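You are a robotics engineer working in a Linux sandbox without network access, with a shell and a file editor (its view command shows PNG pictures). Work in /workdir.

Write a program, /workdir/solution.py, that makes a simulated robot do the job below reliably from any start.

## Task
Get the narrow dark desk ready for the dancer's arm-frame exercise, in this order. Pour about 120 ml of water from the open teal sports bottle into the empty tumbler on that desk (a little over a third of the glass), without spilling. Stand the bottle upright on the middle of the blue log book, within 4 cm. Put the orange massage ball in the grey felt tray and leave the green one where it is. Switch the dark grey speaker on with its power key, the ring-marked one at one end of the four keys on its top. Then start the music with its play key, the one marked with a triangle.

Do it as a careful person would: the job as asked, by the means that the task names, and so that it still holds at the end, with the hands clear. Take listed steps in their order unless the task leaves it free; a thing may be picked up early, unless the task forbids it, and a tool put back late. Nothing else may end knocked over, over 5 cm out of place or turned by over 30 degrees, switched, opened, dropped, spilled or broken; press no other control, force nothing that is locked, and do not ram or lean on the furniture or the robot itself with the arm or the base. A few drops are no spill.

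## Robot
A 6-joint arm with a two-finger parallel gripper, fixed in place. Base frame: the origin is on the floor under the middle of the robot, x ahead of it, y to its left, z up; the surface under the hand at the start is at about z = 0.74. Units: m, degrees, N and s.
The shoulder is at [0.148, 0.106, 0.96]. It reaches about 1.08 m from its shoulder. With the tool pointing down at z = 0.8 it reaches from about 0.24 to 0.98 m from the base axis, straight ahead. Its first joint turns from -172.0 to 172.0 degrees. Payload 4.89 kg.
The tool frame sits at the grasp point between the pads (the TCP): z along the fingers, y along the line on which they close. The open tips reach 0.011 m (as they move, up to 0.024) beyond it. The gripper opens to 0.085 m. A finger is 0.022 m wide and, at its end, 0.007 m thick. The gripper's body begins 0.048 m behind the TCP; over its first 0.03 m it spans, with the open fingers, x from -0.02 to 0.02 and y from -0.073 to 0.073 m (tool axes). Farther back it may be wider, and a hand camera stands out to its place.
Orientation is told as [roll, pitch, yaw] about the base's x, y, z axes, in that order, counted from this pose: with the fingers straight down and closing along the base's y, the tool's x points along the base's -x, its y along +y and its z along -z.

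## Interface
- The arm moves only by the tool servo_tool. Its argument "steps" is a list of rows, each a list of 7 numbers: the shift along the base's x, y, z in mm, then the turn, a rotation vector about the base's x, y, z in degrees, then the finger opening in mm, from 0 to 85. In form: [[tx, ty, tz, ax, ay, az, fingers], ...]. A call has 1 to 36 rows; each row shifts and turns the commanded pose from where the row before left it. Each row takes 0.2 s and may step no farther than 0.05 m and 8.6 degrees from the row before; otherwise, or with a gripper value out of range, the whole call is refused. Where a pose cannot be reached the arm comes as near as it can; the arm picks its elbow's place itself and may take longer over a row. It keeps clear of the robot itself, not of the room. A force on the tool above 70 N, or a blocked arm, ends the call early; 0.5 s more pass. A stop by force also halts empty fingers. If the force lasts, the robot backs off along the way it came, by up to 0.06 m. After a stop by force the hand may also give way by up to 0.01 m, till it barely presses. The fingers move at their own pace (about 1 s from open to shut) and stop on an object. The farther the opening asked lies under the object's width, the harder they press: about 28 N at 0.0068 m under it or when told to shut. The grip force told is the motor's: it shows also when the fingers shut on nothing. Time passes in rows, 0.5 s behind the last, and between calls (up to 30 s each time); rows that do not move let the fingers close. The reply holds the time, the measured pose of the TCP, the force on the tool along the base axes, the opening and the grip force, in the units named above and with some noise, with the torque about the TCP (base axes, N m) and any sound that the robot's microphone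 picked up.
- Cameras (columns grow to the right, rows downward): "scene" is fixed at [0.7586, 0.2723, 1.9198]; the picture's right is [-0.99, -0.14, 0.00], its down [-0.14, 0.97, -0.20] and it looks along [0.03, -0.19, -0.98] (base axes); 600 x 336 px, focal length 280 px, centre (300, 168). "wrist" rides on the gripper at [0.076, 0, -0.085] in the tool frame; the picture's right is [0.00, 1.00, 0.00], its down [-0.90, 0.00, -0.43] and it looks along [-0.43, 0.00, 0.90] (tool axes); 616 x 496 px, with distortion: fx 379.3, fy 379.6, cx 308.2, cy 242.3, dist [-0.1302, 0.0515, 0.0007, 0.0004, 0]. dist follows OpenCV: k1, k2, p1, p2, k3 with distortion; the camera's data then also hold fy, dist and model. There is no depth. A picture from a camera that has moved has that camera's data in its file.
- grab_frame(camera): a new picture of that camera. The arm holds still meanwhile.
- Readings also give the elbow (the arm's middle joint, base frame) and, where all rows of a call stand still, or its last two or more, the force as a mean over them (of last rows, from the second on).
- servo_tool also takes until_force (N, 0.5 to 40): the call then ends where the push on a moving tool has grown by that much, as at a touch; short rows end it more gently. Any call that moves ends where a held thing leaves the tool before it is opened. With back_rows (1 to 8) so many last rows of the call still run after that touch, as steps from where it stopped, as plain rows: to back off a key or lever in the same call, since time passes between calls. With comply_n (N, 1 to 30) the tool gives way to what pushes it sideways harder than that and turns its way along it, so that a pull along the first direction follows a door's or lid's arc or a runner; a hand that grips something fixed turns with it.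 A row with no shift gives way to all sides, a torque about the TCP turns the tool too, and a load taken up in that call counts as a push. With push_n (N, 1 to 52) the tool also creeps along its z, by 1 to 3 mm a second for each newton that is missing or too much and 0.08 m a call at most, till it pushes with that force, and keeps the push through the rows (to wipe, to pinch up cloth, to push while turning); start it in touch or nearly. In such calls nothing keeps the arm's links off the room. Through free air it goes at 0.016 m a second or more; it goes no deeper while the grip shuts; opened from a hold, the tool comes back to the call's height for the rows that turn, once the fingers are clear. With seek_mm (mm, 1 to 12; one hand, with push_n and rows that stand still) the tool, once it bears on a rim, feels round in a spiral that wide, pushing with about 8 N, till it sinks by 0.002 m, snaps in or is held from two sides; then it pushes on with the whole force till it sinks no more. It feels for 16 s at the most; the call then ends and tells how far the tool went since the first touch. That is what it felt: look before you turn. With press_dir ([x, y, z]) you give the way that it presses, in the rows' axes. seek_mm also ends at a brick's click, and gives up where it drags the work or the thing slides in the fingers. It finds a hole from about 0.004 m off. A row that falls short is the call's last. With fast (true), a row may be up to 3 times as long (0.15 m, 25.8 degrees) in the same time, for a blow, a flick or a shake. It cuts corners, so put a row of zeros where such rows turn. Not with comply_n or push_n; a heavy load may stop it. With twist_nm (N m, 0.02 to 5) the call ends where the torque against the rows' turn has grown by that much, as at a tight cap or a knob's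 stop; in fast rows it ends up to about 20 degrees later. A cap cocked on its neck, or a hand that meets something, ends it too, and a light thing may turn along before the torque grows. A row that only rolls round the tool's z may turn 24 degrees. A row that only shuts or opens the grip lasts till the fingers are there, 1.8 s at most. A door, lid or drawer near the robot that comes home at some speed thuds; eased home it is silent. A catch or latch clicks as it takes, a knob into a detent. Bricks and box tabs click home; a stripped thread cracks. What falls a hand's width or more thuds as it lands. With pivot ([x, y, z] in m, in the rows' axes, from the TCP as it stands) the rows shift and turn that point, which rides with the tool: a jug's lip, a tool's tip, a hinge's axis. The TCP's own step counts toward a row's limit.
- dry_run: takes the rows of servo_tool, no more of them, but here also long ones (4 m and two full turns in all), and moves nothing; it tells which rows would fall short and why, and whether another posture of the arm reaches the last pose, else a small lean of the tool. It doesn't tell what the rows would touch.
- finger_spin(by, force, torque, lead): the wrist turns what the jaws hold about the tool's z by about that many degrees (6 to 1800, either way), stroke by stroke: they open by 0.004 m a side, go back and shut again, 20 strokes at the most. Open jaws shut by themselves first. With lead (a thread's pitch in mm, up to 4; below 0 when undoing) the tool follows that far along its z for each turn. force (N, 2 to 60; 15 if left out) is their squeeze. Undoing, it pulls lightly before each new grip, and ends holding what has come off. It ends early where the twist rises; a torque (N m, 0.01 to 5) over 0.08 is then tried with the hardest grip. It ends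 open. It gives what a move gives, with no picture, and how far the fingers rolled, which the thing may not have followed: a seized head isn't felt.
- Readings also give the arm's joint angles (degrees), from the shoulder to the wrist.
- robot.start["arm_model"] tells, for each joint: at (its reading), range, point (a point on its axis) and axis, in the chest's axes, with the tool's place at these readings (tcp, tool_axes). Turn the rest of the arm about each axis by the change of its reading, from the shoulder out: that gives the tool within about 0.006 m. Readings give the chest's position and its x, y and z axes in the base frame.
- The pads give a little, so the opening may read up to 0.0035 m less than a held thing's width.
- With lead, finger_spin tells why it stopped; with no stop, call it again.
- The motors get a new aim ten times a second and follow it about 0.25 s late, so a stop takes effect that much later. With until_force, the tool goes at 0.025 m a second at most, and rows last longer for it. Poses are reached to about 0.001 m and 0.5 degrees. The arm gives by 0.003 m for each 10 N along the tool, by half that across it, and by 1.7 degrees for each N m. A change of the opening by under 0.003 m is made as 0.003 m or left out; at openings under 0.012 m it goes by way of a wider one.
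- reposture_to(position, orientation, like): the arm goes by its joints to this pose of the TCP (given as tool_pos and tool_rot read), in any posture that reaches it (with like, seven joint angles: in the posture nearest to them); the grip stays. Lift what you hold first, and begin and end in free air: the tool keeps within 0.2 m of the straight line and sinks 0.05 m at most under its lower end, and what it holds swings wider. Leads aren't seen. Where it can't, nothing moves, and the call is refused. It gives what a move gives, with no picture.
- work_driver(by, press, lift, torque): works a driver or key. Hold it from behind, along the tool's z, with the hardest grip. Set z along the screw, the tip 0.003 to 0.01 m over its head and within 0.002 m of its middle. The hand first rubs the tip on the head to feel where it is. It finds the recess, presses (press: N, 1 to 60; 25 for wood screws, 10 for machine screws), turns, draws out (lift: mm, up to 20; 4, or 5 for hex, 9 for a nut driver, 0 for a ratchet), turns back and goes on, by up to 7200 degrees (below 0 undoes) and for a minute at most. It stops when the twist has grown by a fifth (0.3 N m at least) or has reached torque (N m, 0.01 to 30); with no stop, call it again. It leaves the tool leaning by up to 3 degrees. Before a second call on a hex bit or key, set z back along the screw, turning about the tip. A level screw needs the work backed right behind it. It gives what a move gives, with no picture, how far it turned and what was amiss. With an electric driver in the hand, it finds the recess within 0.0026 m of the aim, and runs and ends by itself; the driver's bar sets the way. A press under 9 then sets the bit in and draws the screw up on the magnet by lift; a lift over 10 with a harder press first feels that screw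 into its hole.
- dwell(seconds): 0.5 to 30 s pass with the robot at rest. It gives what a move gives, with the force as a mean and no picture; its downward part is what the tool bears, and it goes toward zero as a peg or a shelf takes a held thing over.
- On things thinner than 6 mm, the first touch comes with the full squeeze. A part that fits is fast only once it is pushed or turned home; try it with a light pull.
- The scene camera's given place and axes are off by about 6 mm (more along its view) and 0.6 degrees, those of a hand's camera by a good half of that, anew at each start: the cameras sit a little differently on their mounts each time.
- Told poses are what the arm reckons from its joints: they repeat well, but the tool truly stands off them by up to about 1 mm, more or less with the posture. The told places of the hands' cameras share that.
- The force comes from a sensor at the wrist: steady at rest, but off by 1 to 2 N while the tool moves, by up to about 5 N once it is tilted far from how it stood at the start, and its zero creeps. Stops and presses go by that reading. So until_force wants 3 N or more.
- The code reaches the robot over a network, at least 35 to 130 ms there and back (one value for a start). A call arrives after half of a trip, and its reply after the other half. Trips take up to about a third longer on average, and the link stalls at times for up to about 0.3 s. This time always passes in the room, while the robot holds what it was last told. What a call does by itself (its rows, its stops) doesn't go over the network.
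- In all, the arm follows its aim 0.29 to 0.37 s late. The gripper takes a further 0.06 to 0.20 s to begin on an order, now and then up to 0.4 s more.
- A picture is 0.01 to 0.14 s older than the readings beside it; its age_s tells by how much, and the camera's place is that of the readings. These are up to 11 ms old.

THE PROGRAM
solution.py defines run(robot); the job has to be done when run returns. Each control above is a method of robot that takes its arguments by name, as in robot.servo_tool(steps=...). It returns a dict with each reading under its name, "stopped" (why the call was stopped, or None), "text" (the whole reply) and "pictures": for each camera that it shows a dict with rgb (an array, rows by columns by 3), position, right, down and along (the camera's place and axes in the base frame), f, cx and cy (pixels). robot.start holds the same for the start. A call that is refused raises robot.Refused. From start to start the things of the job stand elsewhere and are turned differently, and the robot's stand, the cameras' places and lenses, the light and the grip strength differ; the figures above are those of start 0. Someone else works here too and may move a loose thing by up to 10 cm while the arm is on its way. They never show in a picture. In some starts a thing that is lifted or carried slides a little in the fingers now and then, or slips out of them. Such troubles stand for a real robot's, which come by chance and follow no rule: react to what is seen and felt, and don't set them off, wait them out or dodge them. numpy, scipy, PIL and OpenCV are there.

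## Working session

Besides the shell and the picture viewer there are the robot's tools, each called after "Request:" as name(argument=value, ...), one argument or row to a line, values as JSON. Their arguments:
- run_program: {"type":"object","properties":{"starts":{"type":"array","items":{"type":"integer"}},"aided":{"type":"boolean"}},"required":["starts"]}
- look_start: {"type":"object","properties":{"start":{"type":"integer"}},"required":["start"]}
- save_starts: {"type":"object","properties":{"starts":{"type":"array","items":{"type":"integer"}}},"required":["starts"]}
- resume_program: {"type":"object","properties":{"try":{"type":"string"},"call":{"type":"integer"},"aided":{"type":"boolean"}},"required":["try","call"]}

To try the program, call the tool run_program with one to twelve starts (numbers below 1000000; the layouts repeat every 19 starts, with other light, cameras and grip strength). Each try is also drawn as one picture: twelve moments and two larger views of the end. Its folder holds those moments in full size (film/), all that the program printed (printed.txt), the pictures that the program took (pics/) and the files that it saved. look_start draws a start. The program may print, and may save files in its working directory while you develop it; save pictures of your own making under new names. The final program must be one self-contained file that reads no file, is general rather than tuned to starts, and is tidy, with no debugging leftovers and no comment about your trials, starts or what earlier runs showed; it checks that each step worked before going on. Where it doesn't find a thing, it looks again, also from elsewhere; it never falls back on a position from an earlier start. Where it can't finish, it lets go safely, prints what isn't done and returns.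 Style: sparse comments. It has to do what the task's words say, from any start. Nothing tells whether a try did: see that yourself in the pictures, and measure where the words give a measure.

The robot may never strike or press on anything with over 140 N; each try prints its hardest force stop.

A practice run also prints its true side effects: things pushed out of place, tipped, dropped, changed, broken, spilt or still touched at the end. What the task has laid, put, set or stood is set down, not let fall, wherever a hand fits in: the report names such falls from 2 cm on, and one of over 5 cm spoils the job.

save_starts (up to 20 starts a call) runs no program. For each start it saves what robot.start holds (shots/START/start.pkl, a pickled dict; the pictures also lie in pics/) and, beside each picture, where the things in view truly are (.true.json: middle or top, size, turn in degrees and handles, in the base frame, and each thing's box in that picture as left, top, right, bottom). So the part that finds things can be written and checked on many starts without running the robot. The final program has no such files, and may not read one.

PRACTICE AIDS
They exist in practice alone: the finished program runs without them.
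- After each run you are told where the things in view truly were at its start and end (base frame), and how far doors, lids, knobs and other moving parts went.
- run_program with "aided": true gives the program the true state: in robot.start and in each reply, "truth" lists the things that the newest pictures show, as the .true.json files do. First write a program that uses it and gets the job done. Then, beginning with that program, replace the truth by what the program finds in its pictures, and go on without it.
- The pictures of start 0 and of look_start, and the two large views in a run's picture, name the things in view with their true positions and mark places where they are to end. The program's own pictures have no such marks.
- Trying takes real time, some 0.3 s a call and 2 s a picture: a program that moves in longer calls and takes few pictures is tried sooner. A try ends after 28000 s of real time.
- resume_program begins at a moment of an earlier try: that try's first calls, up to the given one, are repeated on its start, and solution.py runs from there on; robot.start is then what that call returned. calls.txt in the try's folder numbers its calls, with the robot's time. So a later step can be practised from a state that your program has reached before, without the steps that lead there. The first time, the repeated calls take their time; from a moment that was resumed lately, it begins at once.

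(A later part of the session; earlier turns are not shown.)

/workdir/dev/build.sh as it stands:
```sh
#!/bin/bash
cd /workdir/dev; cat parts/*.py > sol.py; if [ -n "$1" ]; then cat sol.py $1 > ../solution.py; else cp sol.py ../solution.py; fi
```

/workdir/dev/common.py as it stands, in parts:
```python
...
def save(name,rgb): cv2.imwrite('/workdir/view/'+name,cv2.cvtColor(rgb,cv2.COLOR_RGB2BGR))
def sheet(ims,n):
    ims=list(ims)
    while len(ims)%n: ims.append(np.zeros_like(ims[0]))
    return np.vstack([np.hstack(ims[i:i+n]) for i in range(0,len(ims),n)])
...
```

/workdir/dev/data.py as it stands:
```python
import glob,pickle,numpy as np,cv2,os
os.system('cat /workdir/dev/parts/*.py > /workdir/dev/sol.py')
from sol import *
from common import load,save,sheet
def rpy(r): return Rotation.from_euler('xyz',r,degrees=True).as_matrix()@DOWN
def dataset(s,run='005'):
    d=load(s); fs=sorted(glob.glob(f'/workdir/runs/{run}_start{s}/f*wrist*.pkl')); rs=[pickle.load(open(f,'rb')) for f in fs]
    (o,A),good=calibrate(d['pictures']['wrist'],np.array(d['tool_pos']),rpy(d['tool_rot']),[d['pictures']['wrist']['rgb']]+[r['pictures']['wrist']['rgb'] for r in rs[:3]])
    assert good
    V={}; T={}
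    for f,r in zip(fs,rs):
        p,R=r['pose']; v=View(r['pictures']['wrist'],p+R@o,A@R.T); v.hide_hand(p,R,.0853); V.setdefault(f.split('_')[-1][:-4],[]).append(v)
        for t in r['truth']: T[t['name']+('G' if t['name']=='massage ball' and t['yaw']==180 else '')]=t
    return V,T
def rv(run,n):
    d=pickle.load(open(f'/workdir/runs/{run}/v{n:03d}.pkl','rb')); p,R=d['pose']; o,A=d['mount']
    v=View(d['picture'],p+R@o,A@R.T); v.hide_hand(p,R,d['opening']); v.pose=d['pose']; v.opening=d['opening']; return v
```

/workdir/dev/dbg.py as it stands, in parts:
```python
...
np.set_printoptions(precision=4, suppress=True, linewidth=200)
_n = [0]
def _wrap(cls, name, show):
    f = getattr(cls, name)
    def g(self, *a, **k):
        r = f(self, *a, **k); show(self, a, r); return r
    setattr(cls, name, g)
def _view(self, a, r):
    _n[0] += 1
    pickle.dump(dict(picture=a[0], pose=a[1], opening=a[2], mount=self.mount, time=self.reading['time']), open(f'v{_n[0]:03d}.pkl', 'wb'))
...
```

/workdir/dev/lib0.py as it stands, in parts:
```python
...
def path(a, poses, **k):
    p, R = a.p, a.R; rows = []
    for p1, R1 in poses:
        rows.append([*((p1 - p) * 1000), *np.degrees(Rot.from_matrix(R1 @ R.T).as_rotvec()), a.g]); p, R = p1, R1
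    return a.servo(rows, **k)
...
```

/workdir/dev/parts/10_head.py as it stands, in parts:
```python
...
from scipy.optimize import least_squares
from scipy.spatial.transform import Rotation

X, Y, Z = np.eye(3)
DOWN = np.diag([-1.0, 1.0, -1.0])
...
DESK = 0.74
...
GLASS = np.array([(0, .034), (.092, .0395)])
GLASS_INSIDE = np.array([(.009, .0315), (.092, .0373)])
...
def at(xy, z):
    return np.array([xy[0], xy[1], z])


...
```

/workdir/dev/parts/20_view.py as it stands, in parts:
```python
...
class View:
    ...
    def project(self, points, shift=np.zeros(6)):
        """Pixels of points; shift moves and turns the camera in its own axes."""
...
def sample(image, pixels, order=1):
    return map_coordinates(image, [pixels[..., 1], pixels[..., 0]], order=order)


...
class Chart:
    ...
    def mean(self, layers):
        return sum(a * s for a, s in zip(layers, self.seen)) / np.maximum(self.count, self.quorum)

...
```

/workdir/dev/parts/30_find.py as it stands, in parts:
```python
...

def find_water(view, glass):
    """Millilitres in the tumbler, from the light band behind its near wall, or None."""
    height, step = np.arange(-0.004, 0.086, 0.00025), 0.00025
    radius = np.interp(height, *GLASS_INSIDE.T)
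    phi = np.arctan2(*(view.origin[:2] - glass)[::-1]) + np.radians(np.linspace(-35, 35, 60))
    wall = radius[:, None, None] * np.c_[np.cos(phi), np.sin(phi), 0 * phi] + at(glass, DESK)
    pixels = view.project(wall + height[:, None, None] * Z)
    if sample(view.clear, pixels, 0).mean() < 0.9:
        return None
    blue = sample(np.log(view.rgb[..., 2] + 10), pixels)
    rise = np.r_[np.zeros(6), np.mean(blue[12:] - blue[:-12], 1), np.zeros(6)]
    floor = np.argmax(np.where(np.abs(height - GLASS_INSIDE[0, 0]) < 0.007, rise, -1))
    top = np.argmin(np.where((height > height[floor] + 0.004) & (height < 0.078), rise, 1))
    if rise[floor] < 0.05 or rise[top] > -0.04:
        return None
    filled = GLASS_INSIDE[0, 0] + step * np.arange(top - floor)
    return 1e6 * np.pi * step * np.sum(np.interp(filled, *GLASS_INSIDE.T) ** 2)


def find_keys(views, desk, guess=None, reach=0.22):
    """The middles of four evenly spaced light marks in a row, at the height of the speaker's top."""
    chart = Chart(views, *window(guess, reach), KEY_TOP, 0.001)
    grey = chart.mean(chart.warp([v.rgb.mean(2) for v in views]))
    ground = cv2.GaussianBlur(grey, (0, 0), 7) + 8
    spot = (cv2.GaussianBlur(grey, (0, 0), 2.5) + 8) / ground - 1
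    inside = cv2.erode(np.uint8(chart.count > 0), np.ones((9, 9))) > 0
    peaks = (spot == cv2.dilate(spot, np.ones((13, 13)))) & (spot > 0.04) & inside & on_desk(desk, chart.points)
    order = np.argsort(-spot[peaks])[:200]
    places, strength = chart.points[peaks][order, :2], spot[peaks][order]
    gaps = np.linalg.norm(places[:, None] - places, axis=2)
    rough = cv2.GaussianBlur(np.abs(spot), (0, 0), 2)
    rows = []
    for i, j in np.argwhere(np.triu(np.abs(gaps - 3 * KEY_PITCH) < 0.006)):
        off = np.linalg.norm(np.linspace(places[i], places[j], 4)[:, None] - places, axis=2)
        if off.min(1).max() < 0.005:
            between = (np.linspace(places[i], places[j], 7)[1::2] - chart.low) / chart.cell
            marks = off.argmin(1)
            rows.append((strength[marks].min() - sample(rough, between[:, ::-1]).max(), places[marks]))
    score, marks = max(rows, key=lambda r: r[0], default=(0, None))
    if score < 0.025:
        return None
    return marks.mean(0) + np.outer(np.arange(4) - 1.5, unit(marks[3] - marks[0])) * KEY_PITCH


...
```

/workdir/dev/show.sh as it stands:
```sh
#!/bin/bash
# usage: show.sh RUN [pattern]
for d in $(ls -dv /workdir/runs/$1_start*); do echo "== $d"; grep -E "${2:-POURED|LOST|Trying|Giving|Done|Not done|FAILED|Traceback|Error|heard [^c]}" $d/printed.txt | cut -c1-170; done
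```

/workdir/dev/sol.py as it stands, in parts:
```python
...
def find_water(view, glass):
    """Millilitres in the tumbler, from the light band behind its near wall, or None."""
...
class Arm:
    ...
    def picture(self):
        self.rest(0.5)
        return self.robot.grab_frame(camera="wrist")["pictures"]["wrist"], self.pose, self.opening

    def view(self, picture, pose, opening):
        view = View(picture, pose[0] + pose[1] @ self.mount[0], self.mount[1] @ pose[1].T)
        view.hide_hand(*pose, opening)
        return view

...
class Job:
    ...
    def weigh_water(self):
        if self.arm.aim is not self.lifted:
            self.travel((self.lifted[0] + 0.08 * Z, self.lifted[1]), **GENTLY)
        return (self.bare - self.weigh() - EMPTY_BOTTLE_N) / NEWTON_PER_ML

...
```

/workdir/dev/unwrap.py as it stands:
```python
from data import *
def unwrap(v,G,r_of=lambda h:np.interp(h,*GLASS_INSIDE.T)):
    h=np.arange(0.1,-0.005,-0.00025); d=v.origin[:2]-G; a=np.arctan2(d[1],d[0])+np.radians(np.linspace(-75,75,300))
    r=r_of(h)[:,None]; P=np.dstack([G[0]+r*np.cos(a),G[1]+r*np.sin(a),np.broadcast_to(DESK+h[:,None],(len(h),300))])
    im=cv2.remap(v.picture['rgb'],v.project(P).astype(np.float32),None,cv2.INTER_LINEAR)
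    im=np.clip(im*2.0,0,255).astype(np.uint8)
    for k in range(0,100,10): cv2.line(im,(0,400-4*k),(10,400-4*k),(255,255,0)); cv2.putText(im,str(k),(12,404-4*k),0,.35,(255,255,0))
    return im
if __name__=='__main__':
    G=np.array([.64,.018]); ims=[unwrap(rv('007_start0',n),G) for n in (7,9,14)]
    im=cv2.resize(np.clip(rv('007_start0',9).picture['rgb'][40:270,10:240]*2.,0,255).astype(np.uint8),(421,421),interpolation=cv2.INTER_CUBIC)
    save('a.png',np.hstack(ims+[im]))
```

Request:
run_program(
  starts=[2,3,4,5,6,7],
)

```text
start 2: the program ran to its end; ended at 259 s after 175 calls; force stops 0; side effects: none; picture: runs/009_start2/film.png
truly, at the start (base frame, m): sports bottle middle [0.454, 0.264, 0.844], turned 117.0 degrees; tumbler middle [0.449, -0.024, 0.786], turned 5.0 degrees; practice log book middle [0.726, 0.325, 0.746], turned -73.0 degrees; massage ball middle [0.521, -0.44, 0.771], turned 127.0 degrees; felt tray middle [0.725, -0.048, 0.755], turned 106.0 degrees; sports bottle cap middle [0.55, 0.33, 0.748], turned 180.0 degrees
truly, at the end (base frame, m): sports bottle middle [0.725, 0.323, 0.856], turned 153.0 degrees; tumbler middle [0.449, -0.024, 0.786], turned 5.0 degrees; practice log book middle [0.726, 0.325, 0.746], turned -73.0 degrees; massage ball middle [0.723, -0.049, 0.776], turned -163.0 degrees; felt tray middle [0.725, -0.048, 0.755], turned 106.0 degrees; speaker power key middle [0.797, -0.307, 0.859], slid to -0.0 (shut 0.0, open 0.002); speaker play key middle [0.77, -0.341, 0.859], slid to -0.0 (shut 0.0, open 0.002); speaker volume down key middle [0.743, -0.376, 0.859], slid to -0.0 (shut 0.0, open 0.002); speaker volume up key middle [0.716, -0.411, 0.859], slid to -0.0 (shut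 0.0, open 0.002); portable speaker middle [0.746, -0.351, 0.799], turned -128.0 degrees; massage ball middle [0.52, -0.349, 0.771], turned 180.0 degrees
truly, parts that move: speaker power key slides from 0 (shut) to 2 (open) mm: -0 at the start, -0 to 1.3 on the way, -0 at the end; speaker play key slides from 0 (shut) to 2 (open) mm: -0 at the start, -0 to 1.2 on the way, -0 at the end; speaker volume up key slides from 0 (shut) to 2 (open) mm: -0 at the start, -0 to -0 on the way, -0 at the end; desk drawer slides from 0 (shut) to 300 (open) mm: 0 at the start, 0 to 0 on the way, 0 at the end; speaker volume down key slides from 0 (shut) to 2 (open) mm: -0 at the start, -0 to -0 on the way, -0 at the end
0.47 0.44 0.001
STEP 85.11 195 0.11 -3.21 269 264
  hold v17 [-0.1196  0.      0.0005] [ 1.    -0.003  0.002] 0.0691
    find_glass (0.36, array([ 0.448, -0.022]))
RIM 0.47 0.36 0.0028
STEP 85.91 177 0.12 -3.28 267 264
  hold v18 [-0.1196 -0.      0.0007] [ 1.    -0.003  0.001] 0.0691
    find_glass (0.44, array([ 0.452, -0.024]))
RIM 0.47 0.44 0.002
STEP 86.91 154 0.15 -2.8 268 264
  hold v19 [-0.1199  0.      0.003 ] [ 1.    -0.003 -0.023] 0.0688
    find_glass (0.93, array([ 0.449, -0.023]))
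t=152.1 v[19] tumbler True [ 0.449 -0.023]
POURED 114 seen 119.54219475506304 total 264
  hold v20 [-0.1205 -0.      0.0038] [ 0.999 -0.003 -0.037] 0.0678
    find_box (1.51, array([  0.726,   0.323, 108.   ]))
t=159.2 v[20] book True [  0.726   0.323 108.   ]
    plan_set_down 22.5
  hold v21 [-0.1206  0.      0.0032] [ 0.999 -0.003 -0.032] 0.0678
  touch True [0.7272 0.3226 0.8735] [-0.3, -1.5, -1.5] heard=None
  grip (85,) 0.0851 0.1
t=179.0 v[22] bottle True [0.7261 0.3239]
    find_box (1.35, array([  0.726,   0.325, 108.   ]))
t=179.0 v[22] book True [  0.726   0.325 108.   ]
    plan_yaw -70.0
t=191.2 v[23] orange ball True [ 0.5214 -0.441 ]
t=191.2 v[23] green ball True [ 0.5195 -0.3496]
    plan_yaw -70.0
t=194.5 v[24] orange ball True [ 0.5209 -0.441 ]
t=194.5 v[24] green ball True [ 0.5194 -0.3493]
    plan_yaw -70.0
t=197.3 v[25] orange ball True [ 0.521  -0.4405]
t=197.3 v[25] green ball True [ 0.5194 -0.3488]
  grip (0,) 0.0579 27.6
    find_box (1.82, array([ 0.723, -0.049, 16.   ]))
t=206.2 v[26] tray True [ 0.723 -0.049 16.   ]
    plan_yaw 0.0
  touch True [ 0.7232 -0.0487  0.7798] [-0.6, -0.1, 0.1] heard=None
  grip (85,) 0.0851 0.0
t=219.2 v[27] orange ball True [ 0.7245 -0.048 ]
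t=224.1 v[28] speaker True [ 0.7986 -0.3064  0.7715 -0.3411  0.7445 -0.3759  0.7174 -0.4106]
    lamp_lit False
    plan_yaw -20.0
  grip (0,) 0.0 23.6
  heard click 231.5
  touch True [ 0.7987 -0.3062  0.8836] [0.0, -0.6, 2.2] heard=click
  grip (85,) 0.0851 0.1
t=238.8 v[29] speaker True [ 0.7986 -0.3067  0.7715 -0.3414  0.7445 -0.3761  0.7174 -0.4108]
    lamp_lit True
t=240.9 v[30] speaker True [ 0.7986 -0.3067  0.7715 -0.3414  0.7445 -0.3761  0.7174 -0.4108]
    lamp_lit False
    plan_yaw -30.0
  grip (0,) 0.0 25.1
  heard click 247.7
  touch True [ 0.7717 -0.3412  0.8836] [-0.6, -0.4, 2.0] heard=click
  grip (85,) 0.0851 0.1
t=255.1 v[31] speaker True [ 0.7983 -0.3062  0.7714 -0.3411  0.7446 -0.3759  0.7177 -0.4108]
    lamp_lit True
  grip (85,) 0.0851 0.2
Done.

start 3: the program ran to its end; ended at 273 s after 181 calls; force stops 0; side effects: none; picture: runs/009_start3/film.png
truly, at the start (base frame, m): sports bottle middle [0.518, 0.149, 0.844], turned 161.0 degrees; tumbler middle [0.67, -0.055, 0.786], turned -13.0 degrees; practice log book middle [0.845, 0.334, 0.746], turned 90.0 degrees; massage ball middle [0.529, -0.148, 0.771], turned 121.0 degrees; felt tray middle [0.836, -0.06, 0.755], turned 132.0 degrees; speaker power key middle [0.847, -0.306, 0.859], slid to -0.0 (shut 0.0, open 0.002); speaker play key middle [0.82, -0.341, 0.859], slid to -0.0 (shut 0.0, open 0.002); massage ball middle [0.57, -0.315, 0.771], turned 180.0 degrees; speaker volume up key middle [0.766, -0.41, 0.859], slid to -0.0 (shut 0.0, open 0.002); speaker volume down key middle [0.793, -0.376, 0.859], slid to -0.0 (shut 0.0, open 0.002); portable speaker middle [0.796, -0.351, 0.799], turned -128.0 degrees
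truly, at the end (base frame, m): sports bottle middle [0.844, 0.332, 0.856], turned -169.0 degrees; tumbler middle [0.67, -0.055, 0.786], turned -13.0 degrees; practice log book middle [0.845, 0.334, 0.746], turned 90.0 degrees; massage ball middle [0.837, -0.059, 0.776], turned 141.0 degrees; felt tray middle [0.836, -0.06, 0.755], turned 132.0 degrees; speaker power key middle [0.847, -0.306, 0.859], slid to -0.0 (shut 0.0, open 0.002); speaker play key middle [0.82, -0.341, 0.859], slid to -0.0 (shut 0.0, open 0.002); speaker volume down key middle [0.793, -0.376, 0.859], slid to -0.0 (shut 0.0, open 0.002); speaker volume up key middle [0.766, -0.41, 0.859], slid to -0.0 (shut 0.0, open 0.002); portable speaker middle [0.796, -0.351, 0.799], turned -128.0 degrees; massage ball middle [0.57, -0.315, 0.771], turned 180.0 degrees
truly, parts that move: speaker power key slides from 0 (shut) to 2 (open) mm: -0 at the start, -0 to 1.3 on the way, -0 at the end; speaker play key slides from 0 (shut) to 2 (open) mm: -0 at the start, -0 to 1.4 on the way, -0 at the end; speaker volume up key slides from 0 (shut) to 2 (open) mm: -0 at the start, -0 to -0 on the way, -0 at the end; speaker volume down key slides from 0 (shut) to 2 (open) mm: -0 at the start, -0 to -0 on the way, -0 at the end; desk drawer slides from 0 (shut) to 300 (open) mm: 0 at the start, 0 to 0 on the way, 0 at the end
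 (0.41, array([ 0.671, -0.055]))
RIM 0.44 0.41 0.001
STEP 85.69 182 0.14 -3.69 268 266
  hold v18 [-0.1203  0.      0.0033] [ 1.     0.    -0.018] 0.0688
    find_glass (0.43, array([ 0.671, -0.055]))
RIM 0.44 0.43 0.001
STEP 86.79 156 0.18 -3.89 265 266
  hold v19 [-0.1203  0.      0.0031] [ 1.     0.    -0.017] 0.0688
    find_glass (0.44, array([ 0.671, -0.055]))
RIM 0.44 0.44 0.001
STEP 87.09 150 0.02 -3.33 266 266
  hold v20 [-0.1201  0.      0.0017] [ 1.     0.    -0.011] 0.0688
    find_glass (0.9, array([ 0.669, -0.054]))
t=164.5 v[20] tumbler True [ 0.669 -0.054]
POURED 116 seen 125.91003602085013 total 266
  hold v21 [-0.1204  0.      0.0009] [ 1.     0.    -0.006] 0.0688
    find_box (1.38, array([ 0.843,  0.332, 92.   ]))
t=172.0 v[21] book True [ 0.843  0.332 92.   ]
    plan_set_down 22.5
  hold v22 [-0.1212  0.      0.0022] [ 1.     0.    -0.018] 0.068
  touch True [0.8442 0.3319 0.8742] [-1.1, 1.1, -0.6] heard=None
  grip (85,) 0.0852 0.0
t=192.4 v[23] bottle True [0.844  0.3321]
    find_box (1.5, array([ 0.843,  0.334, 92.   ]))
t=192.4 v[23] book True [ 0.843  0.334 92.   ]
    plan_yaw -20.0
t=203.8 v[24] orange ball True [ 0.5292 -0.1485]
t=203.8 v[24] green ball True [ 0.571  -0.3162]
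    plan_yaw -20.0
t=207.2 v[25] orange ball True [ 0.5294 -0.1484]
t=207.2 v[25] green ball True [ 0.571 -0.319]
    plan_yaw -20.0
t=210.3 v[26] orange ball True [ 0.5285 -0.1476]
t=210.3 v[26] green ball False 
  grip (0,) 0.058 27.2
    find_box (1.67, array([ 0.834, -0.059, 44.   ]))
t=218.8 v[27] tray True [ 0.834 -0.059 44.   ]
    plan_yaw 0.0
  touch True [ 0.8345 -0.0597  0.7855] [-0.5, -0.1, -0.1] heard=None
  grip (85,) 0.0848 0.0
t=231.7 v[28] orange ball True [ 0.8384 -0.0594]
t=236.5 v[29] speaker True [ 0.8473 -0.3065  0.8204 -0.3413  0.7936 -0.3762  0.7667 -0.411 ]
    lamp_lit False
    plan_yaw -20.0
  grip (0,) 0.0 25.1
  heard click 244.1
  touch True [ 0.8467 -0.3063  0.8834] [0.1, 0.0, 1.0] heard=click
  grip (85,) 0.0852 0.1
t=251.8 v[30] speaker True [ 0.848  -0.3064  0.8212 -0.3413  0.7943 -0.3762  0.7675 -0.4111]
    lamp_lit True
t=254.1 v[31] speaker True [ 0.8483 -0.3069  0.8213 -0.3416  0.7942 -0.3764  0.7672 -0.4111]
    lamp_lit False
    plan_yaw -20.0
  grip (0,) 0.0 16.7
  heard click 261.2
  touch True [ 0.8218 -0.3414  0.8833] [1.0, 0.3, 0.9] heard=click
  grip (85,) 0.0852 0.0
t=268.8 v[32] speaker True [ 0.8483 -0.3069  0.8213 -0.3416  0.7942 -0.3764  0.7672 -0.4111]
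    lamp_lit True
  grip (85,) 0.0852 0.1
Done.

start 4: the program ran to its end; ended at 277 s after 181 calls; force stops 0; side effects: none; picture: runs/009_start4/film.png
truly, at the start (base frame, m): sports bottle middle [0.546, 0.167, 0.844], turned 86.0 degrees; tumbler middle [0.557, -0.044, 0.786], turned 160.0 degrees; practice log book middle [0.856, 0.273, 0.746], turned -87.0 degrees; massage ball middle [0.55, -0.288, 0.771], turned -10.0 degrees; felt tray middle [0.826, -0.034, 0.755], turned -118.0 degrees; speaker power key middle [0.847, -0.306, 0.859], slid to -0.0 (shut 0.0, open 0.002); speaker play key middle [0.82, -0.341, 0.859], slid to -0.0 (shut 0.0, open 0.002); massage ball middle [0.491, -0.38, 0.771], turned 180.0 degrees
truly, at the end (base frame, m): sports bottle middle [0.853, 0.274, 0.856], turned 120.0 degrees; tumbler middle [0.557, -0.044, 0.786], turned 160.0 degrees; practice log book middle [0.856, 0.273, 0.746], turned -87.0 degrees; massage ball middle [0.824, -0.033, 0.776], turned -29.0 degrees; felt tray middle [0.826, -0.034, 0.755], turned -118.0 degrees; speaker power key middle [0.847, -0.306, 0.859], slid to -0.0 (shut 0.0, open 0.002); speaker play key middle [0.82, -0.341, 0.859], slid to -0.0 (shut 0.0, open 0.002); speaker volume down key middle [0.793, -0.376, 0.859], slid to -0.0 (shut 0.0, open 0.002); speaker volume up key middle [0.766, -0.41, 0.859], slid to -0.0 (shut 0.0, open 0.002); portable speaker middle [0.796, -0.351, 0.799], turned -128.0 degrees; massage ball middle [0.491, -0.38, 0.771], turned 180.0 degrees
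truly, parts that move: speaker power key slides from 0 (shut) to 2 (open) mm: -0 at the start, -0 to 1.3 on the way, -0 at the end; speaker play key slides from 0 (shut) to 2 (open) mm: -0 at the start, -0 to 1.3 on the way, -0 at the end; desk drawer slides from 0 (shut) to 300 (open) mm: 0 at the start, 0 to 0 on the way, 0 at the end; speaker volume down key slides from 0 (shut) to 2 (open) mm: -0 at the start, -0 to -0 on the way, -0 at the end; speaker volume up key slides from 0 (shut) to 2 (open) mm: -0 at the start, -0 to -0 on the way, -0 at the end
 (0.36, array([ 0.557, -0.044]))
RIM 0.39 0.36 0.0
STEP 84.7 205 0.14 -3.43 273 285
  hold v18 [-0.1196  0.      0.0026] [ 1.    0.   -0.01] 0.0677
    find_glass (0.34, array([ 0.557, -0.043]))
RIM 0.36 0.34 0.001
STEP 85.7 181 0.13 -3.11 274 285
  hold v19 [-0.1196  0.      0.0026] [ 1.    0.   -0.01] 0.0677
    find_glass (0.36, array([ 0.557, -0.044]))
RIM 0.39 0.36 0.0
STEP 86.7 158 0.1 -2.53 276 285
  hold v20 [-0.12    0.      0.0119] [ 0.996  0.    -0.084] 0.0673
    find_glass (0.92, array([ 0.557, -0.042]))
t=166.3 v[20] tumbler True [ 0.557 -0.042]
POURED 117 seen 108.73208045369198 total 285
  hold v21 [-0.1206  0.      0.0106] [ 0.997  0.    -0.077] 0.0673
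    find_box (1.54, array([ 0.854,  0.273, 92.   ]))
t=173.6 v[21] book True [ 0.854  0.273 92.   ]
    plan_set_down 15.0
  hold v22 [-0.1206  0.      0.0104] [ 0.997  0.    -0.075] 0.0673
  touch True [0.8532 0.2732 0.8736] [-2.7, 1.8, -0.4] heard=None
  grip (85,) 0.0853 0.0
t=193.6 v[23] bottle True [0.854  0.2745]
    find_box (1.48, array([ 0.856,  0.273, 92.   ]))
t=193.6 v[23] book True [ 0.856  0.273 92.   ]
    plan_yaw 20.0
t=205.5 v[24] orange ball True [ 0.5497 -0.2879]
t=205.5 v[24] green ball True [ 0.491 -0.379]
    plan_yaw 20.0
t=209.0 v[25] orange ball True [ 0.5498 -0.2879]
t=209.0 v[25] green ball True [ 0.4912 -0.3795]
    plan_yaw 20.0
t=212.1 v[26] orange ball True [ 0.5488 -0.2888]
t=212.1 v[26] green ball True [ 0.4916 -0.3791]
  grip (0,) 0.058 30.0
    find_box (1.63, array([ 0.824, -0.033, 60.   ]))
t=221.1 v[27] tray True [ 0.824 -0.033 60.   ]
    plan_yaw 0.0
  touch True [ 0.8243 -0.033   0.7798] [-0.8, 0.0, 0.1] heard=None
  grip (85,) 0.0853 0.0
t=235.1 v[28] orange ball True [ 0.8251 -0.0328]
t=240.2 v[29] speaker True [ 0.8476 -0.3062  0.8205 -0.3409  0.7935 -0.3756  0.7664 -0.4103]
    lamp_lit False
    plan_yaw -20.0
  grip (0,) 0.0 24.2
  heard click 248.0
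  touch True [ 0.8476 -0.3061  0.8829] [0.1, 0.4, 2.0] heard=click
  grip (85,) 0.0853 0.1
t=256.0 v[30] speaker True [ 0.8478 -0.3061  0.8206 -0.3407  0.7934 -0.3753  0.7662 -0.4099]
    lamp_lit True
t=258.3 v[31] speaker True [ 0.8476 -0.3059  0.8205 -0.3406  0.7935 -0.3754  0.7664 -0.4101]
    lamp_lit False
    plan_yaw -20.0
  grip (0,) 0.0 25.0
  heard click 265.8
  touch True [ 0.8207 -0.3413  0.8829] [0.5, 0.5, 2.1] heard=click
  grip (85,) 0.0853 0.0
t=273.4 v[32] speaker True [ 0.8476 -0.3059  0.8205 -0.3406  0.7935 -0.3754  0.7664 -0.4101]
    lamp_lit True
  grip (85,) 0.0853 0.1
Done.

start 5: the program ran to its end; ended at 271 s after 181 calls; force stops 0; side effects: none; picture: runs/009_start5/film.png
truly, at the start (base frame, m): sports bottle middle [0.505, 0.303, 0.844], turned 122.0 degrees; tumbler middle [0.541, 0.155, 0.786], turned 175.0 degrees; practice log book middle [0.821, 0.342, 0.746], turned 166.0 degrees; massage ball middle [0.636, -0.087, 0.771], turned -14.0 degrees; felt tray middle [0.69, 0.118, 0.755], turned -107.0 degrees
truly, at the end (base frame, m): sports bottle middle [0.819, 0.34, 0.856], turned 129.0 degrees; tumbler middle [0.541, 0.155, 0.786], turned 175.0 degrees; practice log book middle [0.821, 0.342, 0.746], turned 166.0 degrees; massage ball middle [0.688, 0.118, 0.776], turned 16.0 degrees; felt tray middle [0.69, 0.118, 0.755], turned -107.0 degrees; speaker power key middle [0.847, -0.256, 0.859], slid to -0.0 (shut 0.0, open 0.002); speaker play key middle [0.82, -0.291, 0.859], slid to -0.0 (shut 0.0, open 0.002); speaker volume down key middle [0.793, -0.326, 0.859], slid to -0.0 (shut 0.0, open 0.002); speaker volume up key middle [0.766, -0.36, 0.859], slid to -0.0 (shut 0.0, open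 0.002); portable speaker middle [0.796, -0.301, 0.799], turned -128.0 degrees; massage ball middle [0.528, -0.33, 0.771], turned 180.0 degrees
truly, parts that move: speaker play key slides from 0 (shut) to 2 (open) mm: -0 at the start, -0 to 1.3 on the way, -0 at the end; speaker power key slides from 0 (shut) to 2 (open) mm: -0 at the start, -0 to 1.3 on the way, -0 at the end; desk drawer slides from 0 (shut) to 300 (open) mm: 0 at the start, 0 to 0 on the way, 0 at the end; speaker volume up key slides from 0 (shut) to 2 (open) mm: -0 at the start, -0 to -0 on the way, -0 at the end; speaker volume down key slides from 0 (shut) to 2 (open) mm: -0 at the start, -0 to -0 on the way, -0 at the end
1 -0.013] 0.0692
    find_glass (0.36, array([0.54 , 0.156]))
RIM 0.42 0.36 0.001
STEP 85.56 185 0.18 -3.55 266 278
  hold v18 [-0.1192  0.      0.0027] [ 1.    -0.001 -0.012] 0.0692
    find_glass (0.41, array([0.542, 0.158]))
RIM 0.44 0.41 0.0036
STEP 86.46 164 0.13 -3.2 267 278
  hold v19 [-0.1192  0.      0.0028] [ 1.    -0.001 -0.013] 0.0692
    find_glass (0.45, array([0.542, 0.158]))
RIM 0.44 0.45 0.0036
STEP 87.06 150 0.08 -3.23 266 278
  hold v20 [-0.1186  0.      0.0026] [ 1.    -0.001 -0.014] 0.0692
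    find_glass (1.0, array([0.54 , 0.156]))
t=162.7 v[20] tumbler True [0.54  0.156]
POURED 116 seen 116.8271132119786 total 278
  hold v21 [-0.1192  0.      0.0023] [ 1.    -0.001 -0.011] 0.0692
    find_box (1.58, array([  0.819,   0.342, 164.   ]))
t=168.9 v[21] book True [  0.819   0.342 164.   ]
    plan_set_down 15.0
  hold v22 [-0.1193 -0.      0.0019] [ 1.    -0.001 -0.008] 0.0692
  touch True [0.8187 0.3409 0.8721] [1.4, -0.7, 0.3] heard=None
  grip (85,) 0.0853 0.0
t=189.2 v[23] bottle True [0.8188 0.3414]
    find_box (1.35, array([  0.821,   0.342, 164.   ]))
t=189.2 v[23] book True [  0.821   0.342 164.   ]
    plan_yaw -10.0
t=200.8 v[24] orange ball True [ 0.6354 -0.0871]
t=200.8 v[24] green ball False 
    plan_yaw -10.0
t=204.2 v[25] orange ball True [ 0.6356 -0.0875]
t=204.2 v[25] green ball False 
    plan_yaw -10.0
t=207.4 v[26] orange ball True [ 0.6354 -0.0866]
t=207.4 v[26] green ball False 
  grip (0,) 0.058 26.3
    find_box (1.74, array([ 0.687,  0.118, 72.   ]))
t=215.4 v[27] tray True [ 0.687  0.118 72.   ]
    plan_yaw 20.0
  touch True [0.6875 0.1181 0.7797] [-0.3, 0.2, 1.1] heard=None
  grip (85,) 0.0848 0.1
t=229.5 v[28] orange ball True [0.6885 0.1184]
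t=235.1 v[29] speaker True [ 0.8476 -0.2559  0.8205 -0.2906  0.7935 -0.3254  0.7664 -0.3601]
    lamp_lit False
    plan_yaw -20.0
  grip (0,) 0.0 22.4
  heard click 242.6
  touch True [ 0.8475 -0.2558  0.8831] [-0.2, 0.2, 2.3] heard=click
  grip (85,) 0.0848 0.0
t=250.3 v[30] speaker True [ 0.8476 -0.2559  0.8205 -0.2906  0.7935 -0.3254  0.7664 -0.3601]
    lamp_lit True
t=252.6 v[31] speaker True [ 0.8476 -0.2559  0.8205 -0.2906  0.7935 -0.3254  0.7664 -0.3601]
    lamp_lit False
    plan_yaw -20.0
  grip (0,) 0.0 20.2
  heard click 259.9
  touch True [ 0.8206 -0.2907  0.8834] [-0.3, 0.1, 2.4] heard=click
  grip (85,) 0.0853 0.0
t=267.4 v[32] speaker True [ 0.8478 -0.2559  0.8208 -0.2906  0.7937 -0.3254  0.7667 -0.3601]
    lamp_lit True
  grip (85,) 0.0853 0.0
Done.

start 6: the program ran to its end; ended at 266 s after 187 calls; force stops 0; side effects: none; picture: runs/009_start6/film.png
truly, at the start (base frame, m): sports bottle middle [0.581, 0.239, 0.844], turned -60.0 degrees; tumbler middle [0.72, 0.262, 0.786], turned 106.0 degrees; practice log book middle [0.823, 0.466, 0.746], turned -141.0 degrees; massage ball middle [0.535, -0.09, 0.771], turned -79.0 degrees; felt tray middle [0.765, 0.075, 0.755], turned -156.0 degrees; speaker power key middle [0.847, -0.207, 0.859], slid to -0.0 (shut 0.0, open 0.002); speaker play key middle [0.82, -0.241, 0.859], slid to -0.0 (shut 0.0, open 0.002)
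truly, at the end (base frame, m): sports bottle middle [0.82, 0.465, 0.856], turned -38.0 degrees; tumbler middle [0.72, 0.262, 0.786], turned 106.0 degrees; practice log book middle [0.823, 0.466, 0.746], turned -141.0 degrees; massage ball middle [0.763, 0.075, 0.776], turned -40.0 degrees; felt tray middle [0.765, 0.075, 0.755], turned -156.0 degrees; speaker power key middle [0.847, -0.207, 0.859], slid to -0.0 (shut 0.0, open 0.002); speaker play key middle [0.82, -0.241, 0.859], slid to -0.0 (shut 0.0, open 0.002); speaker volume down key middle [0.793, -0.276, 0.859], slid to -0.0 (shut 0.0, open 0.002); speaker volume up key middle [0.766, -0.311, 0.859], slid to -0.0 (shut 0.0, open 0.002); portable speaker middle [0.796, -0.251, 0.799], turned -128.0 degrees; massage ball middle [0.57, -0.2, 0.771], turned 180.0 degrees
truly, parts that move: speaker power key slides from 0 (shut) to 2 (open) mm: -0 at the start, -0 to 1.3 on the way, -0 at the end; speaker play key slides from 0 (shut) to 2 (open) mm: -0 at the start, -0 to 1.4 on the way, -0 at the end; desk drawer slides from 0 (shut) to 300 (open) mm: 0 at the start, 0 to 0 on the way, 0 at the end; speaker volume down key slides from 0 (shut) to 2 (open) mm: -0 at the start, -0 to -0 on the way, -0 at the end; speaker volume up key slides from 0 (shut) to 2 (open) mm: -0 at the start, -0 to -0 on the way, -0 at the end
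0688
    find_glass (0.47, array([0.72 , 0.262]))
RIM 0.42 0.47 0.002
STEP 85.7 181 0.12 -2.11 258 285
  hold v19 [-0.1189  0.      0.0004] [1.    0.005 0.   ] 0.0688
    find_glass (0.45, array([0.721, 0.263]))
RIM 0.42 0.45 0.0032
STEP 86.7 159 0.06 -1.73 257 285
  hold v20 [-0.1189  0.      0.0001] [1.    0.005 0.002] 0.0688
    find_glass (0.44, array([0.719, 0.262]))
RIM 0.42 0.44 0.0022
STEP 87.8 134 0.13 -1.66 256 285
  hold v21 [-0.1183  0.      0.0024] [ 1.     0.005 -0.012] 0.0688
    find_glass (0.91, array([0.72 , 0.261]))
t=162.0 v[21] tumbler True [0.72  0.261]
POURED 122 seen 124.99754143981339 total 285
  hold v22 [-0.1188  0.      0.0015] [ 1.     0.005 -0.006] 0.0688
    find_box (1.51, array([ 0.822,  0.465, 40.   ]))
t=167.9 v[22] book True [ 0.822  0.465 40.   ]
    plan_set_down 30.0
  hold v23 [-0.119   0.      0.0019] [ 1.     0.005 -0.007] 0.0688
  touch True [0.8205 0.466  0.8721] [2.9, -1.3, 1.8] heard=None
  grip (85,) 0.0853 0.1
t=187.3 v[24] bottle True [0.8212 0.4651]
    find_box (1.41, array([ 0.822,  0.463, 40.   ]))
t=187.3 v[24] book True [ 0.822  0.463 40.   ]
    plan_yaw -30.0
t=199.1 v[25] orange ball True [ 0.5352 -0.0894]
t=199.1 v[25] green ball True [ 0.5708 -0.1995]
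    plan_yaw -30.0
t=202.3 v[26] orange ball True [ 0.5352 -0.09  ]
t=202.3 v[26] green ball True [ 0.5735 -0.1991]
    plan_yaw -30.0
t=205.1 v[27] orange ball True [ 0.5352 -0.0898]
t=205.1 v[27] green ball False 
  grip (0,) 0.0573 37.4
    find_box (1.8, array([ 0.764,  0.076, 24.   ]))
t=213.1 v[28] tray True [ 0.764  0.076 24.   ]
    plan_yaw 10.0
  touch True [0.7638 0.0754 0.7799] [0.6, 0.1, 1.2] heard=None
  grip (85,) 0.0849 0.0
t=226.2 v[29] orange ball True [0.7647 0.0763]
t=231.0 v[30] speaker True [ 0.8477 -0.2057  0.8209 -0.2406  0.7941 -0.2754  0.7673 -0.3103]
    lamp_lit False
    plan_yaw -10.0
  grip (0,) 0.0 32.4
  heard click 238.6
  touch True [ 0.848  -0.2054  0.8833] [0.8, 0.0, 2.5] heard=click
  grip (85,) 0.0849 0.1
t=246.0 v[31] speaker True [ 0.8481 -0.2062  0.821  -0.2409  0.794  -0.2756  0.7669 -0.3103]
    lamp_lit True
t=248.1 v[32] speaker True [ 0.8481 -0.2062  0.821  -0.2409  0.794  -0.2756  0.7669 -0.3103]
    lamp_lit False
    plan_yaw -20.0
  grip (0,) 0.0 32.8
  heard click 255.4
  touch True [ 0.8216 -0.2402  0.8831] [1.3, -0.3, 2.2] heard=click
  grip (85,) 0.0853 0.1
t=262.6 v[33] speaker True [ 0.8481 -0.2062  0.821  -0.2409  0.794  -0.2756  0.7669 -0.3103]
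    lamp_lit True
  grip (85,) 0.0853 0.1
Done.

start 7: the program ran to its end; ended at 288 s after 198 calls; force stops 0; side effects: none; picture: runs/009_start7/film.png
truly, at the start (base frame, m): sports bottle middle [0.726, 0.384, 0.844], turned -26.0 degrees; tumbler middle [0.69, -0.034, 0.786], turned 159.0 degrees; practice log book middle [0.796, 0.201, 0.746], turned -163.0 degrees; massage ball middle [0.541, -0.024, 0.771], turned -136.0 degrees; felt tray middle [0.842, -0.008, 0.755], turned -173.0 degrees; sports bottle cap middle [0.6, 0.38, 0.748], turned 180.0 degrees
truly, at the end (base frame, m): sports bottle middle [0.795, 0.201, 0.856], turned -41.0 degrees; tumbler middle [0.69, -0.034, 0.786], turned 159.0 degrees; practice log book middle [0.796, 0.201, 0.746], turned -163.0 degrees; massage ball middle [0.84, -0.009, 0.776], turned -136.0 degrees; felt tray middle [0.842, -0.008, 0.755], turned -173.0 degrees; speaker power key middle [0.847, -0.257, 0.859], slid to -0.0 (shut 0.0, open 0.002); speaker play key middle [0.82, -0.291, 0.859], slid to -0.0 (shut 0.0, open 0.002); speaker volume down key middle [0.793, -0.326, 0.859], slid to -0.0 (shut 0.0, open 0.002); speaker volume up key middle [0.766, -0.361, 0.859], slid to -0.0 (shut 0.0, open 0.002); portable speaker middle [0.796, -0.301, 0.799], turned -128.0 degrees; massage ball middle [0.626, -0.33, 0.771], turned 180.0 degrees
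truly, parts that move: speaker power key slides from 0 (shut) to 2 (open) mm: -0 at the start, -0 to 1.4 on the way, -0 at the end; speaker play key slides from 0 (shut) to 2 (open) mm: -0 at the start, -0 to 1.3 on the way, -0 at the end; desk drawer slides from 0 (shut) to 300 (open) mm: 0 at the start, 0 to 0 on the way, 0 at the end; speaker volume up key slides from 0 (shut) to 2 (open) mm: -0 at the start, -0 to -0 on the way, -0 at the end; speaker volume down key slides from 0 (shut) to 2 (open) mm: -0 at the start, -0 to -0 on the way, -0 at the end
691, -0.035]))
RIM 0.44 0.37 0.003
STEP 84.45 211 0.11 -1.95 281 313
  hold v19 [-0.1197  0.      0.0014] [ 1.     0.001 -0.007] 0.0692
    find_glass (0.44, array([ 0.69 , -0.036]))
RIM 0.44 0.44 0.0022
STEP 85.35 190 0.14 -2.16 277 313
  hold v20 [-0.1196  0.      0.002 ] [ 1.     0.001 -0.01 ] 0.0692
    find_glass (0.42, array([ 0.692, -0.035]))
RIM 0.44 0.42 0.004
STEP 86.65 160 0.13 -1.65 277 313
  hold v21 [-0.1194  0.      0.0029] [ 1.     0.001 -0.018] 0.0692
    find_glass (0.95, array([ 0.689, -0.036]))
t=167.7 v[21] tumbler True [ 0.689 -0.036]
POURED 117 seen None total 313
  weigh -1.365 t=184.8
LOST 143.47604485219156
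  hold v22 [-0.1197  0.      0.0008] [ 1.     0.001 -0.006] 0.0692
    find_box (1.63, array([ 0.795,  0.201, 16.   ]))
t=190.2 v[22] book True [ 0.795  0.201 16.   ]
    plan_set_down 15.0
  hold v23 [-0.1198  0.      0.0003] [ 1.     0.001 -0.001] 0.0692
  touch True [0.7942 0.201  0.8726] [-1.9, 1.6, 2.1] heard=None
  grip (85,) 0.0852 0.1
t=210.1 v[24] bottle True [0.7946 0.2019]
    find_box (1.2, array([ 0.795,  0.201, 16.   ]))
t=210.1 v[24] book True [ 0.795  0.201 16.   ]
    plan_yaw 0.0
t=220.7 v[25] orange ball True [ 0.5417 -0.024 ]
t=220.7 v[25] green ball True [ 0.6274 -0.3314]
    plan_yaw 0.0
t=224.0 v[26] orange ball True [ 0.5414 -0.024 ]
t=224.0 v[26] green ball False 
    plan_yaw 0.0
t=226.8 v[27] orange ball True [ 0.5385 -0.0236]
t=226.8 v[27] green ball False 
  grip (0,) 0.0584 24.0
    find_box (1.56, array([ 0.84 , -0.008,  8.   ]))
t=234.9 v[28] tray True [ 0.84  -0.008  8.   ]
    plan_yaw 0.0
  touch True [ 0.8401 -0.0086  0.7801] [-1.2, 0.0, 0.4] heard=None
  grip (85,) 0.0852 0.1
t=248.4 v[29] orange ball True [ 0.8419 -0.0085]
t=253.1 v[30] speaker True [ 0.8486 -0.2572  0.8215 -0.2919  0.7945 -0.3266  0.7674 -0.3613]
    lamp_lit False
    plan_yaw -20.0
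  grip (0,) 0.0 18.8
  heard click 260.6
  touch True [ 0.8486 -0.2568  0.8834] [-0.6, -0.9, 2.1] heard=click
  grip (85,) 0.0852 0.1
t=268.0 v[31] speaker True [ 0.8486 -0.2572  0.8215 -0.2919  0.7945 -0.3266  0.7674 -0.3613]
    lamp_lit True
t=270.1 v[32] speaker True [ 0.8486 -0.2572  0.8215 -0.2919  0.7945 -0.3266  0.7674 -0.3613]
    lamp_lit False
    plan_yaw -20.0
  grip (0,) 0.0 13.1
  heard click 277.1
  touch True [ 0.8218 -0.292   0.8835] [-0.3, -0.6, 2.2] heard=click
  grip (85,) 0.0852 0.0
t=284.4 v[33] speaker True [ 0.8486 -0.2569  0.8215 -0.2916  0.7945 -0.3264  0.7674 -0.3611]
    lamp_lit True
  grip (85,) 0.0848 0.1
Done.
```

```bash
cd /workdir/dev && python - <<'E'
s=open('dbg.py').read()
s=s.replace("_n = [0]\n","""_n = [0]
import builtins, re as _re
def print(*a):
    line = ' '.join(str(k) for k in a)
    with open('log.txt', 'a') as f: f.write(line + '\\n')
    if _re.match('POURED|LOST|Trying|Giving|Done|Not done|The hand|MOVED', line): builtins.print(line[:200])
""")
open('dbg.py','w').write(s)
E
sed -i 's|\$d/printed.txt|$(ls $d/log.txt 2>/dev/null \|\| echo $d/printed.txt)|' show.sh
cat > water.py <<'E'
import sys,re,glob
from unwrap import *
ims=[];top=[]
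for d in sorted(glob.glob(f'/workdir/runs/{sys.argv[1]}_start*'),key=lambda d:int(d.split('start')[-1])):
    run=d.split('/')[-1]; L=open(d+('/log.txt' if os.path.exists(d+'/log.txt') else '/printed.txt')).read().split('\n')
    for i,l in enumerate(L):
        if l.startswith('POURED'):
            m=next(m for m in (re.search(r'v\[(\d+)\] tumbler True \[(.*)\]',k) for k in L[i::-1]) if m)
            v=rv(run,int(m[1])); G=np.array(m[2].split(),float); w=find_water(v,G); print(run,l,w)
            im=unwrap(v,G)[:,50:250].copy(); c=v.project(at(G,DESK+.046)).astype(int)
            P=cv2.copyMakeBorder(v.picture['rgb'],100,100,100,100,0)[c[1]:c[1]+200,c[0]:c[0]+200]; P=np.clip(P*1.6,0,255).astype(np.uint8)
            for k in range(0,100,10): cv2.line(im,(0,400-4*k),(8,400-4*k),(255,255,0)); cv2.putText(im,str(k),(10,404-4*k),0,.35,(255,255,0))
            cv2.putText(P,f"{run.split('start')[1]}: {w and round(w)}",(3,15),0,.5,(255,255,0)); ims.append(np.vstack([P,im[80:]]))
save('a.png',sheet(ims,min(len(ims),8)))
E
python water.py 009
```

```text
009_start2 POURED 114 seen 119.54219475506304 total 264 119.54219475506304
009_start3 POURED 116 seen 125.91003602085013 total 266 125.91003602085013
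009_start4 POURED 117 seen 108.73208045369198 total 285 108.73208045369198
009_start5 POURED 116 seen 116.8271132119786 total 278 116.8271132119786
009_start6 POURED 122 seen 124.99754143981339 total 285 124.99754143981339
009_start7 POURED 117 seen None total 313 None
```

View /workdir/view/a.png

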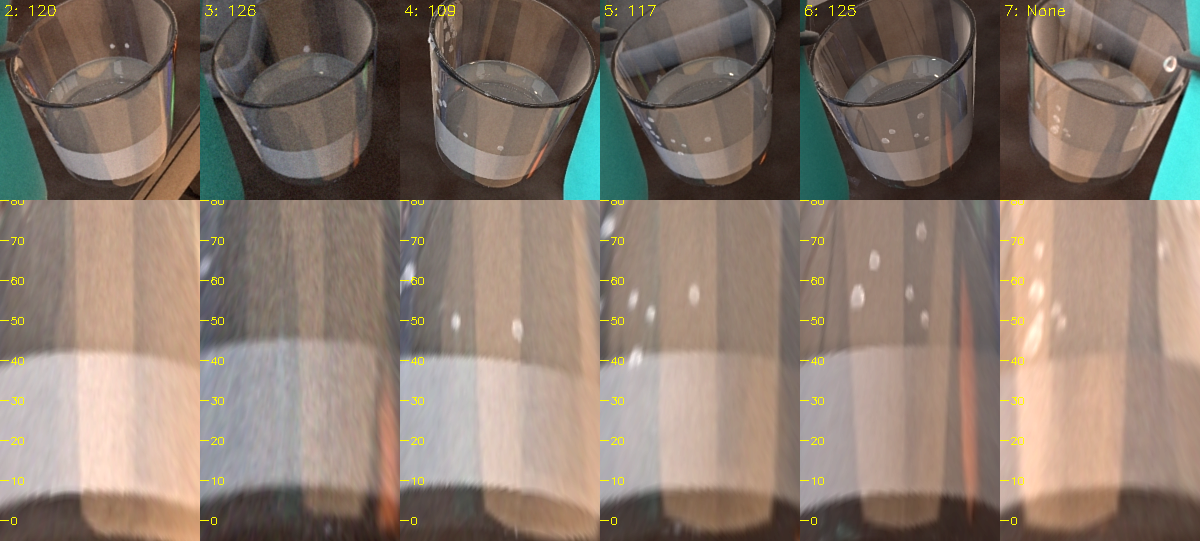

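```bash
cd /workdir/dev && python - <<'E'
p='/workdir/dev/parts/30_find.py'; s=open(p).read()
i=s.index('def find_water('); j=s.index('def find_keys(')
s=s[:i]+'''def find_water(view, glass):
    """Millilitres in the tumbler, from the light band behind its near wall, or None."""
    step = 0.00025
    height = np.arange(-0.004, 0.086, step)
    phi = np.arctan2(*(view.origin[:2] - glass)[::-1]) + np.radians(np.linspace(-50, 50, 90))
    wall = np.interp(height, *GLASS.T)[:, None, None] * np.c_[np.cos(phi), np.sin(phi), 0 * phi]
    pixels = view.project(at(glass, DESK) + wall + height[:, None, None] * Z)
    if sample(view.clear, pixels, 0).mean() < 0.9:
        return None
    blue = sample(np.log(view.rgb[..., 2] + 10), pixels)
    rise = np.pad(trim_mean(blue[12:] - blue[:-12], 0.2, axis=1), 6)
    floor = np.argmax(np.where(np.abs(height - GLASS_INSIDE[0, 0]) < 0.007, rise, -1))
    fall = np.where((height > height[floor] + 0.004) & (height < 0.078), np.median(rise) - rise, 0)
    top = np.argmax(fall)
    if rise[floor] < 0.05 or fall[top] < max(0.02, 1.7 * fall[np.abs(height - height[top]) > 0.005].max()):
        return None
    filled = GLASS_INSIDE[0, 0] + step * np.arange(top - floor)
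    return 1e6 * np.pi * step * np.sum(np.interp(filled, *GLASS_INSIDE.T) ** 2)


'''+s[j:]
open(p,'w').write(s)
p='/workdir/dev/parts/10_head.py'; s=open(p).read()
s=s.replace("import Rotation\n","import Rotation\nfrom scipy.stats import trim_mean\n"); open(p,'w').write(s)
E
python water.py 009; python - <<'E'
from data import *
import re
for s in range(2,8):
    L=open(f'/workdir/runs/009_start{s}/printed.txt').read()
    m=re.search(r'v\[8\] tumbler True \[(.*)\]',L); print('empty',s,find_water(rv(f'009_start{s}',8),np.array(m[1].split(),float)))
E
./show.sh 009 "hold v(7|8|9) |RIM" | awk '/==/{print} /hold/{print} /RIM/{printf "%s/%s/%s ",$2,$3,$4} END{print ""}' | cut -c1-250
cp dbg.py dbg2.py; cat >> dbg2.py <<'E'
_weigh = Job.weigh
Job.weigh = lambda self, times=5: _weigh(self, times)
_pour = Job.pour
_ww = Job.weigh_water
def _ww2(self):
    r = _ww(self); self.__dict__.setdefault('_w', []).append(r); return r
Job.weigh_water = _ww2
def _pour2(self):
    _pour(self); self.weigh_water(); print('LOST cal', round(self._w[0] - self._w[-1]), self._w)
Job.pour = _pour2
E
./build.sh dbg2.py
```

```text
009_start2 POURED 114 seen 119.54219475506304 total 264 115.0217136902555
009_start3 POURED 116 seen 125.91003602085013 total 266 120.44908578983183
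009_start4 POURED 117 seen 108.73208045369198 total 285 104.26728968223885
009_start5 POURED 116 seen 116.8271132119786 total 278 113.22003356638179
009_start6 POURED 122 seen 124.99754143981339 total 285 121.35690955047399
009_start7 POURED 117 seen None total 313 105.15839772564159
empty 2 None
empty 3 None
empty 4 None
empty 5 None
empty 6 None
empty 7 None
== /workdir/runs/009_start2
  hold v7 [-0.1196  0.      0.0003] [ 1.    -0.003  0.001] 0.0691
  hold v8 [-0.1197  0.      0.0003] [ 1.    -0.003 -0.001] 0.0691
  hold v9 [-0.1198  0.      0.0016] [ 1.    -0.003 -0.008] 0.0691
0.53/0.58/0.002 0.44/0.47/0.002 0.44/0.47/0.0022 0.44/0.46/0.002 0.44/0.45/0.002 0.44/0.44/0.002 0.47/0.43/0.002 0.47/0.44/0.001 0.47/0.36/0.0028 0.47/0.44/0.002 == /workdir/runs/009_start3
  hold v7 [-0.1195  0.     -0.0005] [1.    0.    0.006] 0.0692
  hold v8 [-0.1193  0.     -0.0011] [1.    0.    0.009] 0.0692
  hold v9 [-0.1201 -0.      0.0055] [ 1.     0.    -0.031] 0.0688
0.53/0.49/0.001 0.44/0.44/0.001 0.44/0.45/0.0022 0.44/0.46/0.001 0.44/0.45/0.001 0.44/0.45/0.001 0.44/0.43/0.002 0.44/0.43/0.001 0.44/0.41/0.001 0.44/0.43/0.001 0.44/0.44/0.001 == /workdir/runs/009_start4
  hold v7 [-0.1198  0.      0.0008] [ 1.     0.    -0.002] 0.068
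  hold v8 [-0.1196  0.      0.0007] [ 1.     0.    -0.003] 0.068
  hold v9 [-0.1197  0.      0.0027] [ 1.     0.    -0.011] 0.0677
0.44/0.46/0.0014 0.39/0.4/0.0 0.39/0.39/0.0 0.39/0.37/0.001 0.39/0.37/0.001 0.39/0.38/0.0 0.39/0.35/0.0 0.39/0.37/0.0 0.39/0.36/0.0 0.36/0.34/0.001 0.39/0.36/0.0 == /workdir/runs/009_start5
  hold v7 [-0.1191  0.      0.0023] [ 1.    -0.001 -0.011] 0.0692
  hold v8 [-0.1191  0.      0.0019] [ 1.    -0.001 -0.011] 0.0692
  hold v9 [-0.1191  0.      0.0018] [ 1.    -0.001 -0.007] 0.0692
0.5/0.55/0.001 0.42/0.47/0.002 0.42/0.46/0.0022 0.42/0.47/0.0022 0.42/0.47/0.0022 0.42/0.44/0.0022 0.42/0.44/0.0028 0.44/0.38/0.0036 0.42/0.36/0.001 0.44/0.41/0.0036 0.44/0.45/0.0036 == /workdir/runs/009_start6
  hold v7 [-0.119  0.     0.   ] [1.    0.005 0.002] 0.0688
  hold v8 [-0.1188  0.      0.0016] [ 1.     0.005 -0.008] 0.0688
  hold v9 [-0.119   0.      0.0011] [ 1.     0.005 -0.003] 0.0688
0.47/0.57/0.0022 0.42/0.5/0.0036 0.44/0.49/0.0022 0.42/0.49/0.0032 0.42/0.49/0.0036 0.39/0.49/0.0036 0.39/0.48/0.0036 0.42/0.48/0.0036 0.42/0.47/0.002 0.42/0.47/0.002 0.42/0.45/0.0032 0.42/0.44/0.0022 == /workdir/runs/009_start7
  hold v7 [-0.1197  0.      0.0001] [ 1.     0.001 -0.001] 0.0692
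  hold v8 [-0.1193  0.      0.0037] [ 1.     0.001 -0.021] 0.0692
  hold v9 [-0.1196  0.      0.0025] [ 1.     0.001 -0.014] 0.0692
0.53/0.61/0.003 0.44/0.52/0.004 0.47/0.52/0.004 0.47/0.52/0.0041 0.47/0.5/0.004 0.44/0.5/0.003 0.44/0.49/0.003 0.44/0.47/0.003 0.44/0.44/0.003 0.44/0.37/0.003 0.44/0.44/0.0022 0.44/0.42/0.004 
```

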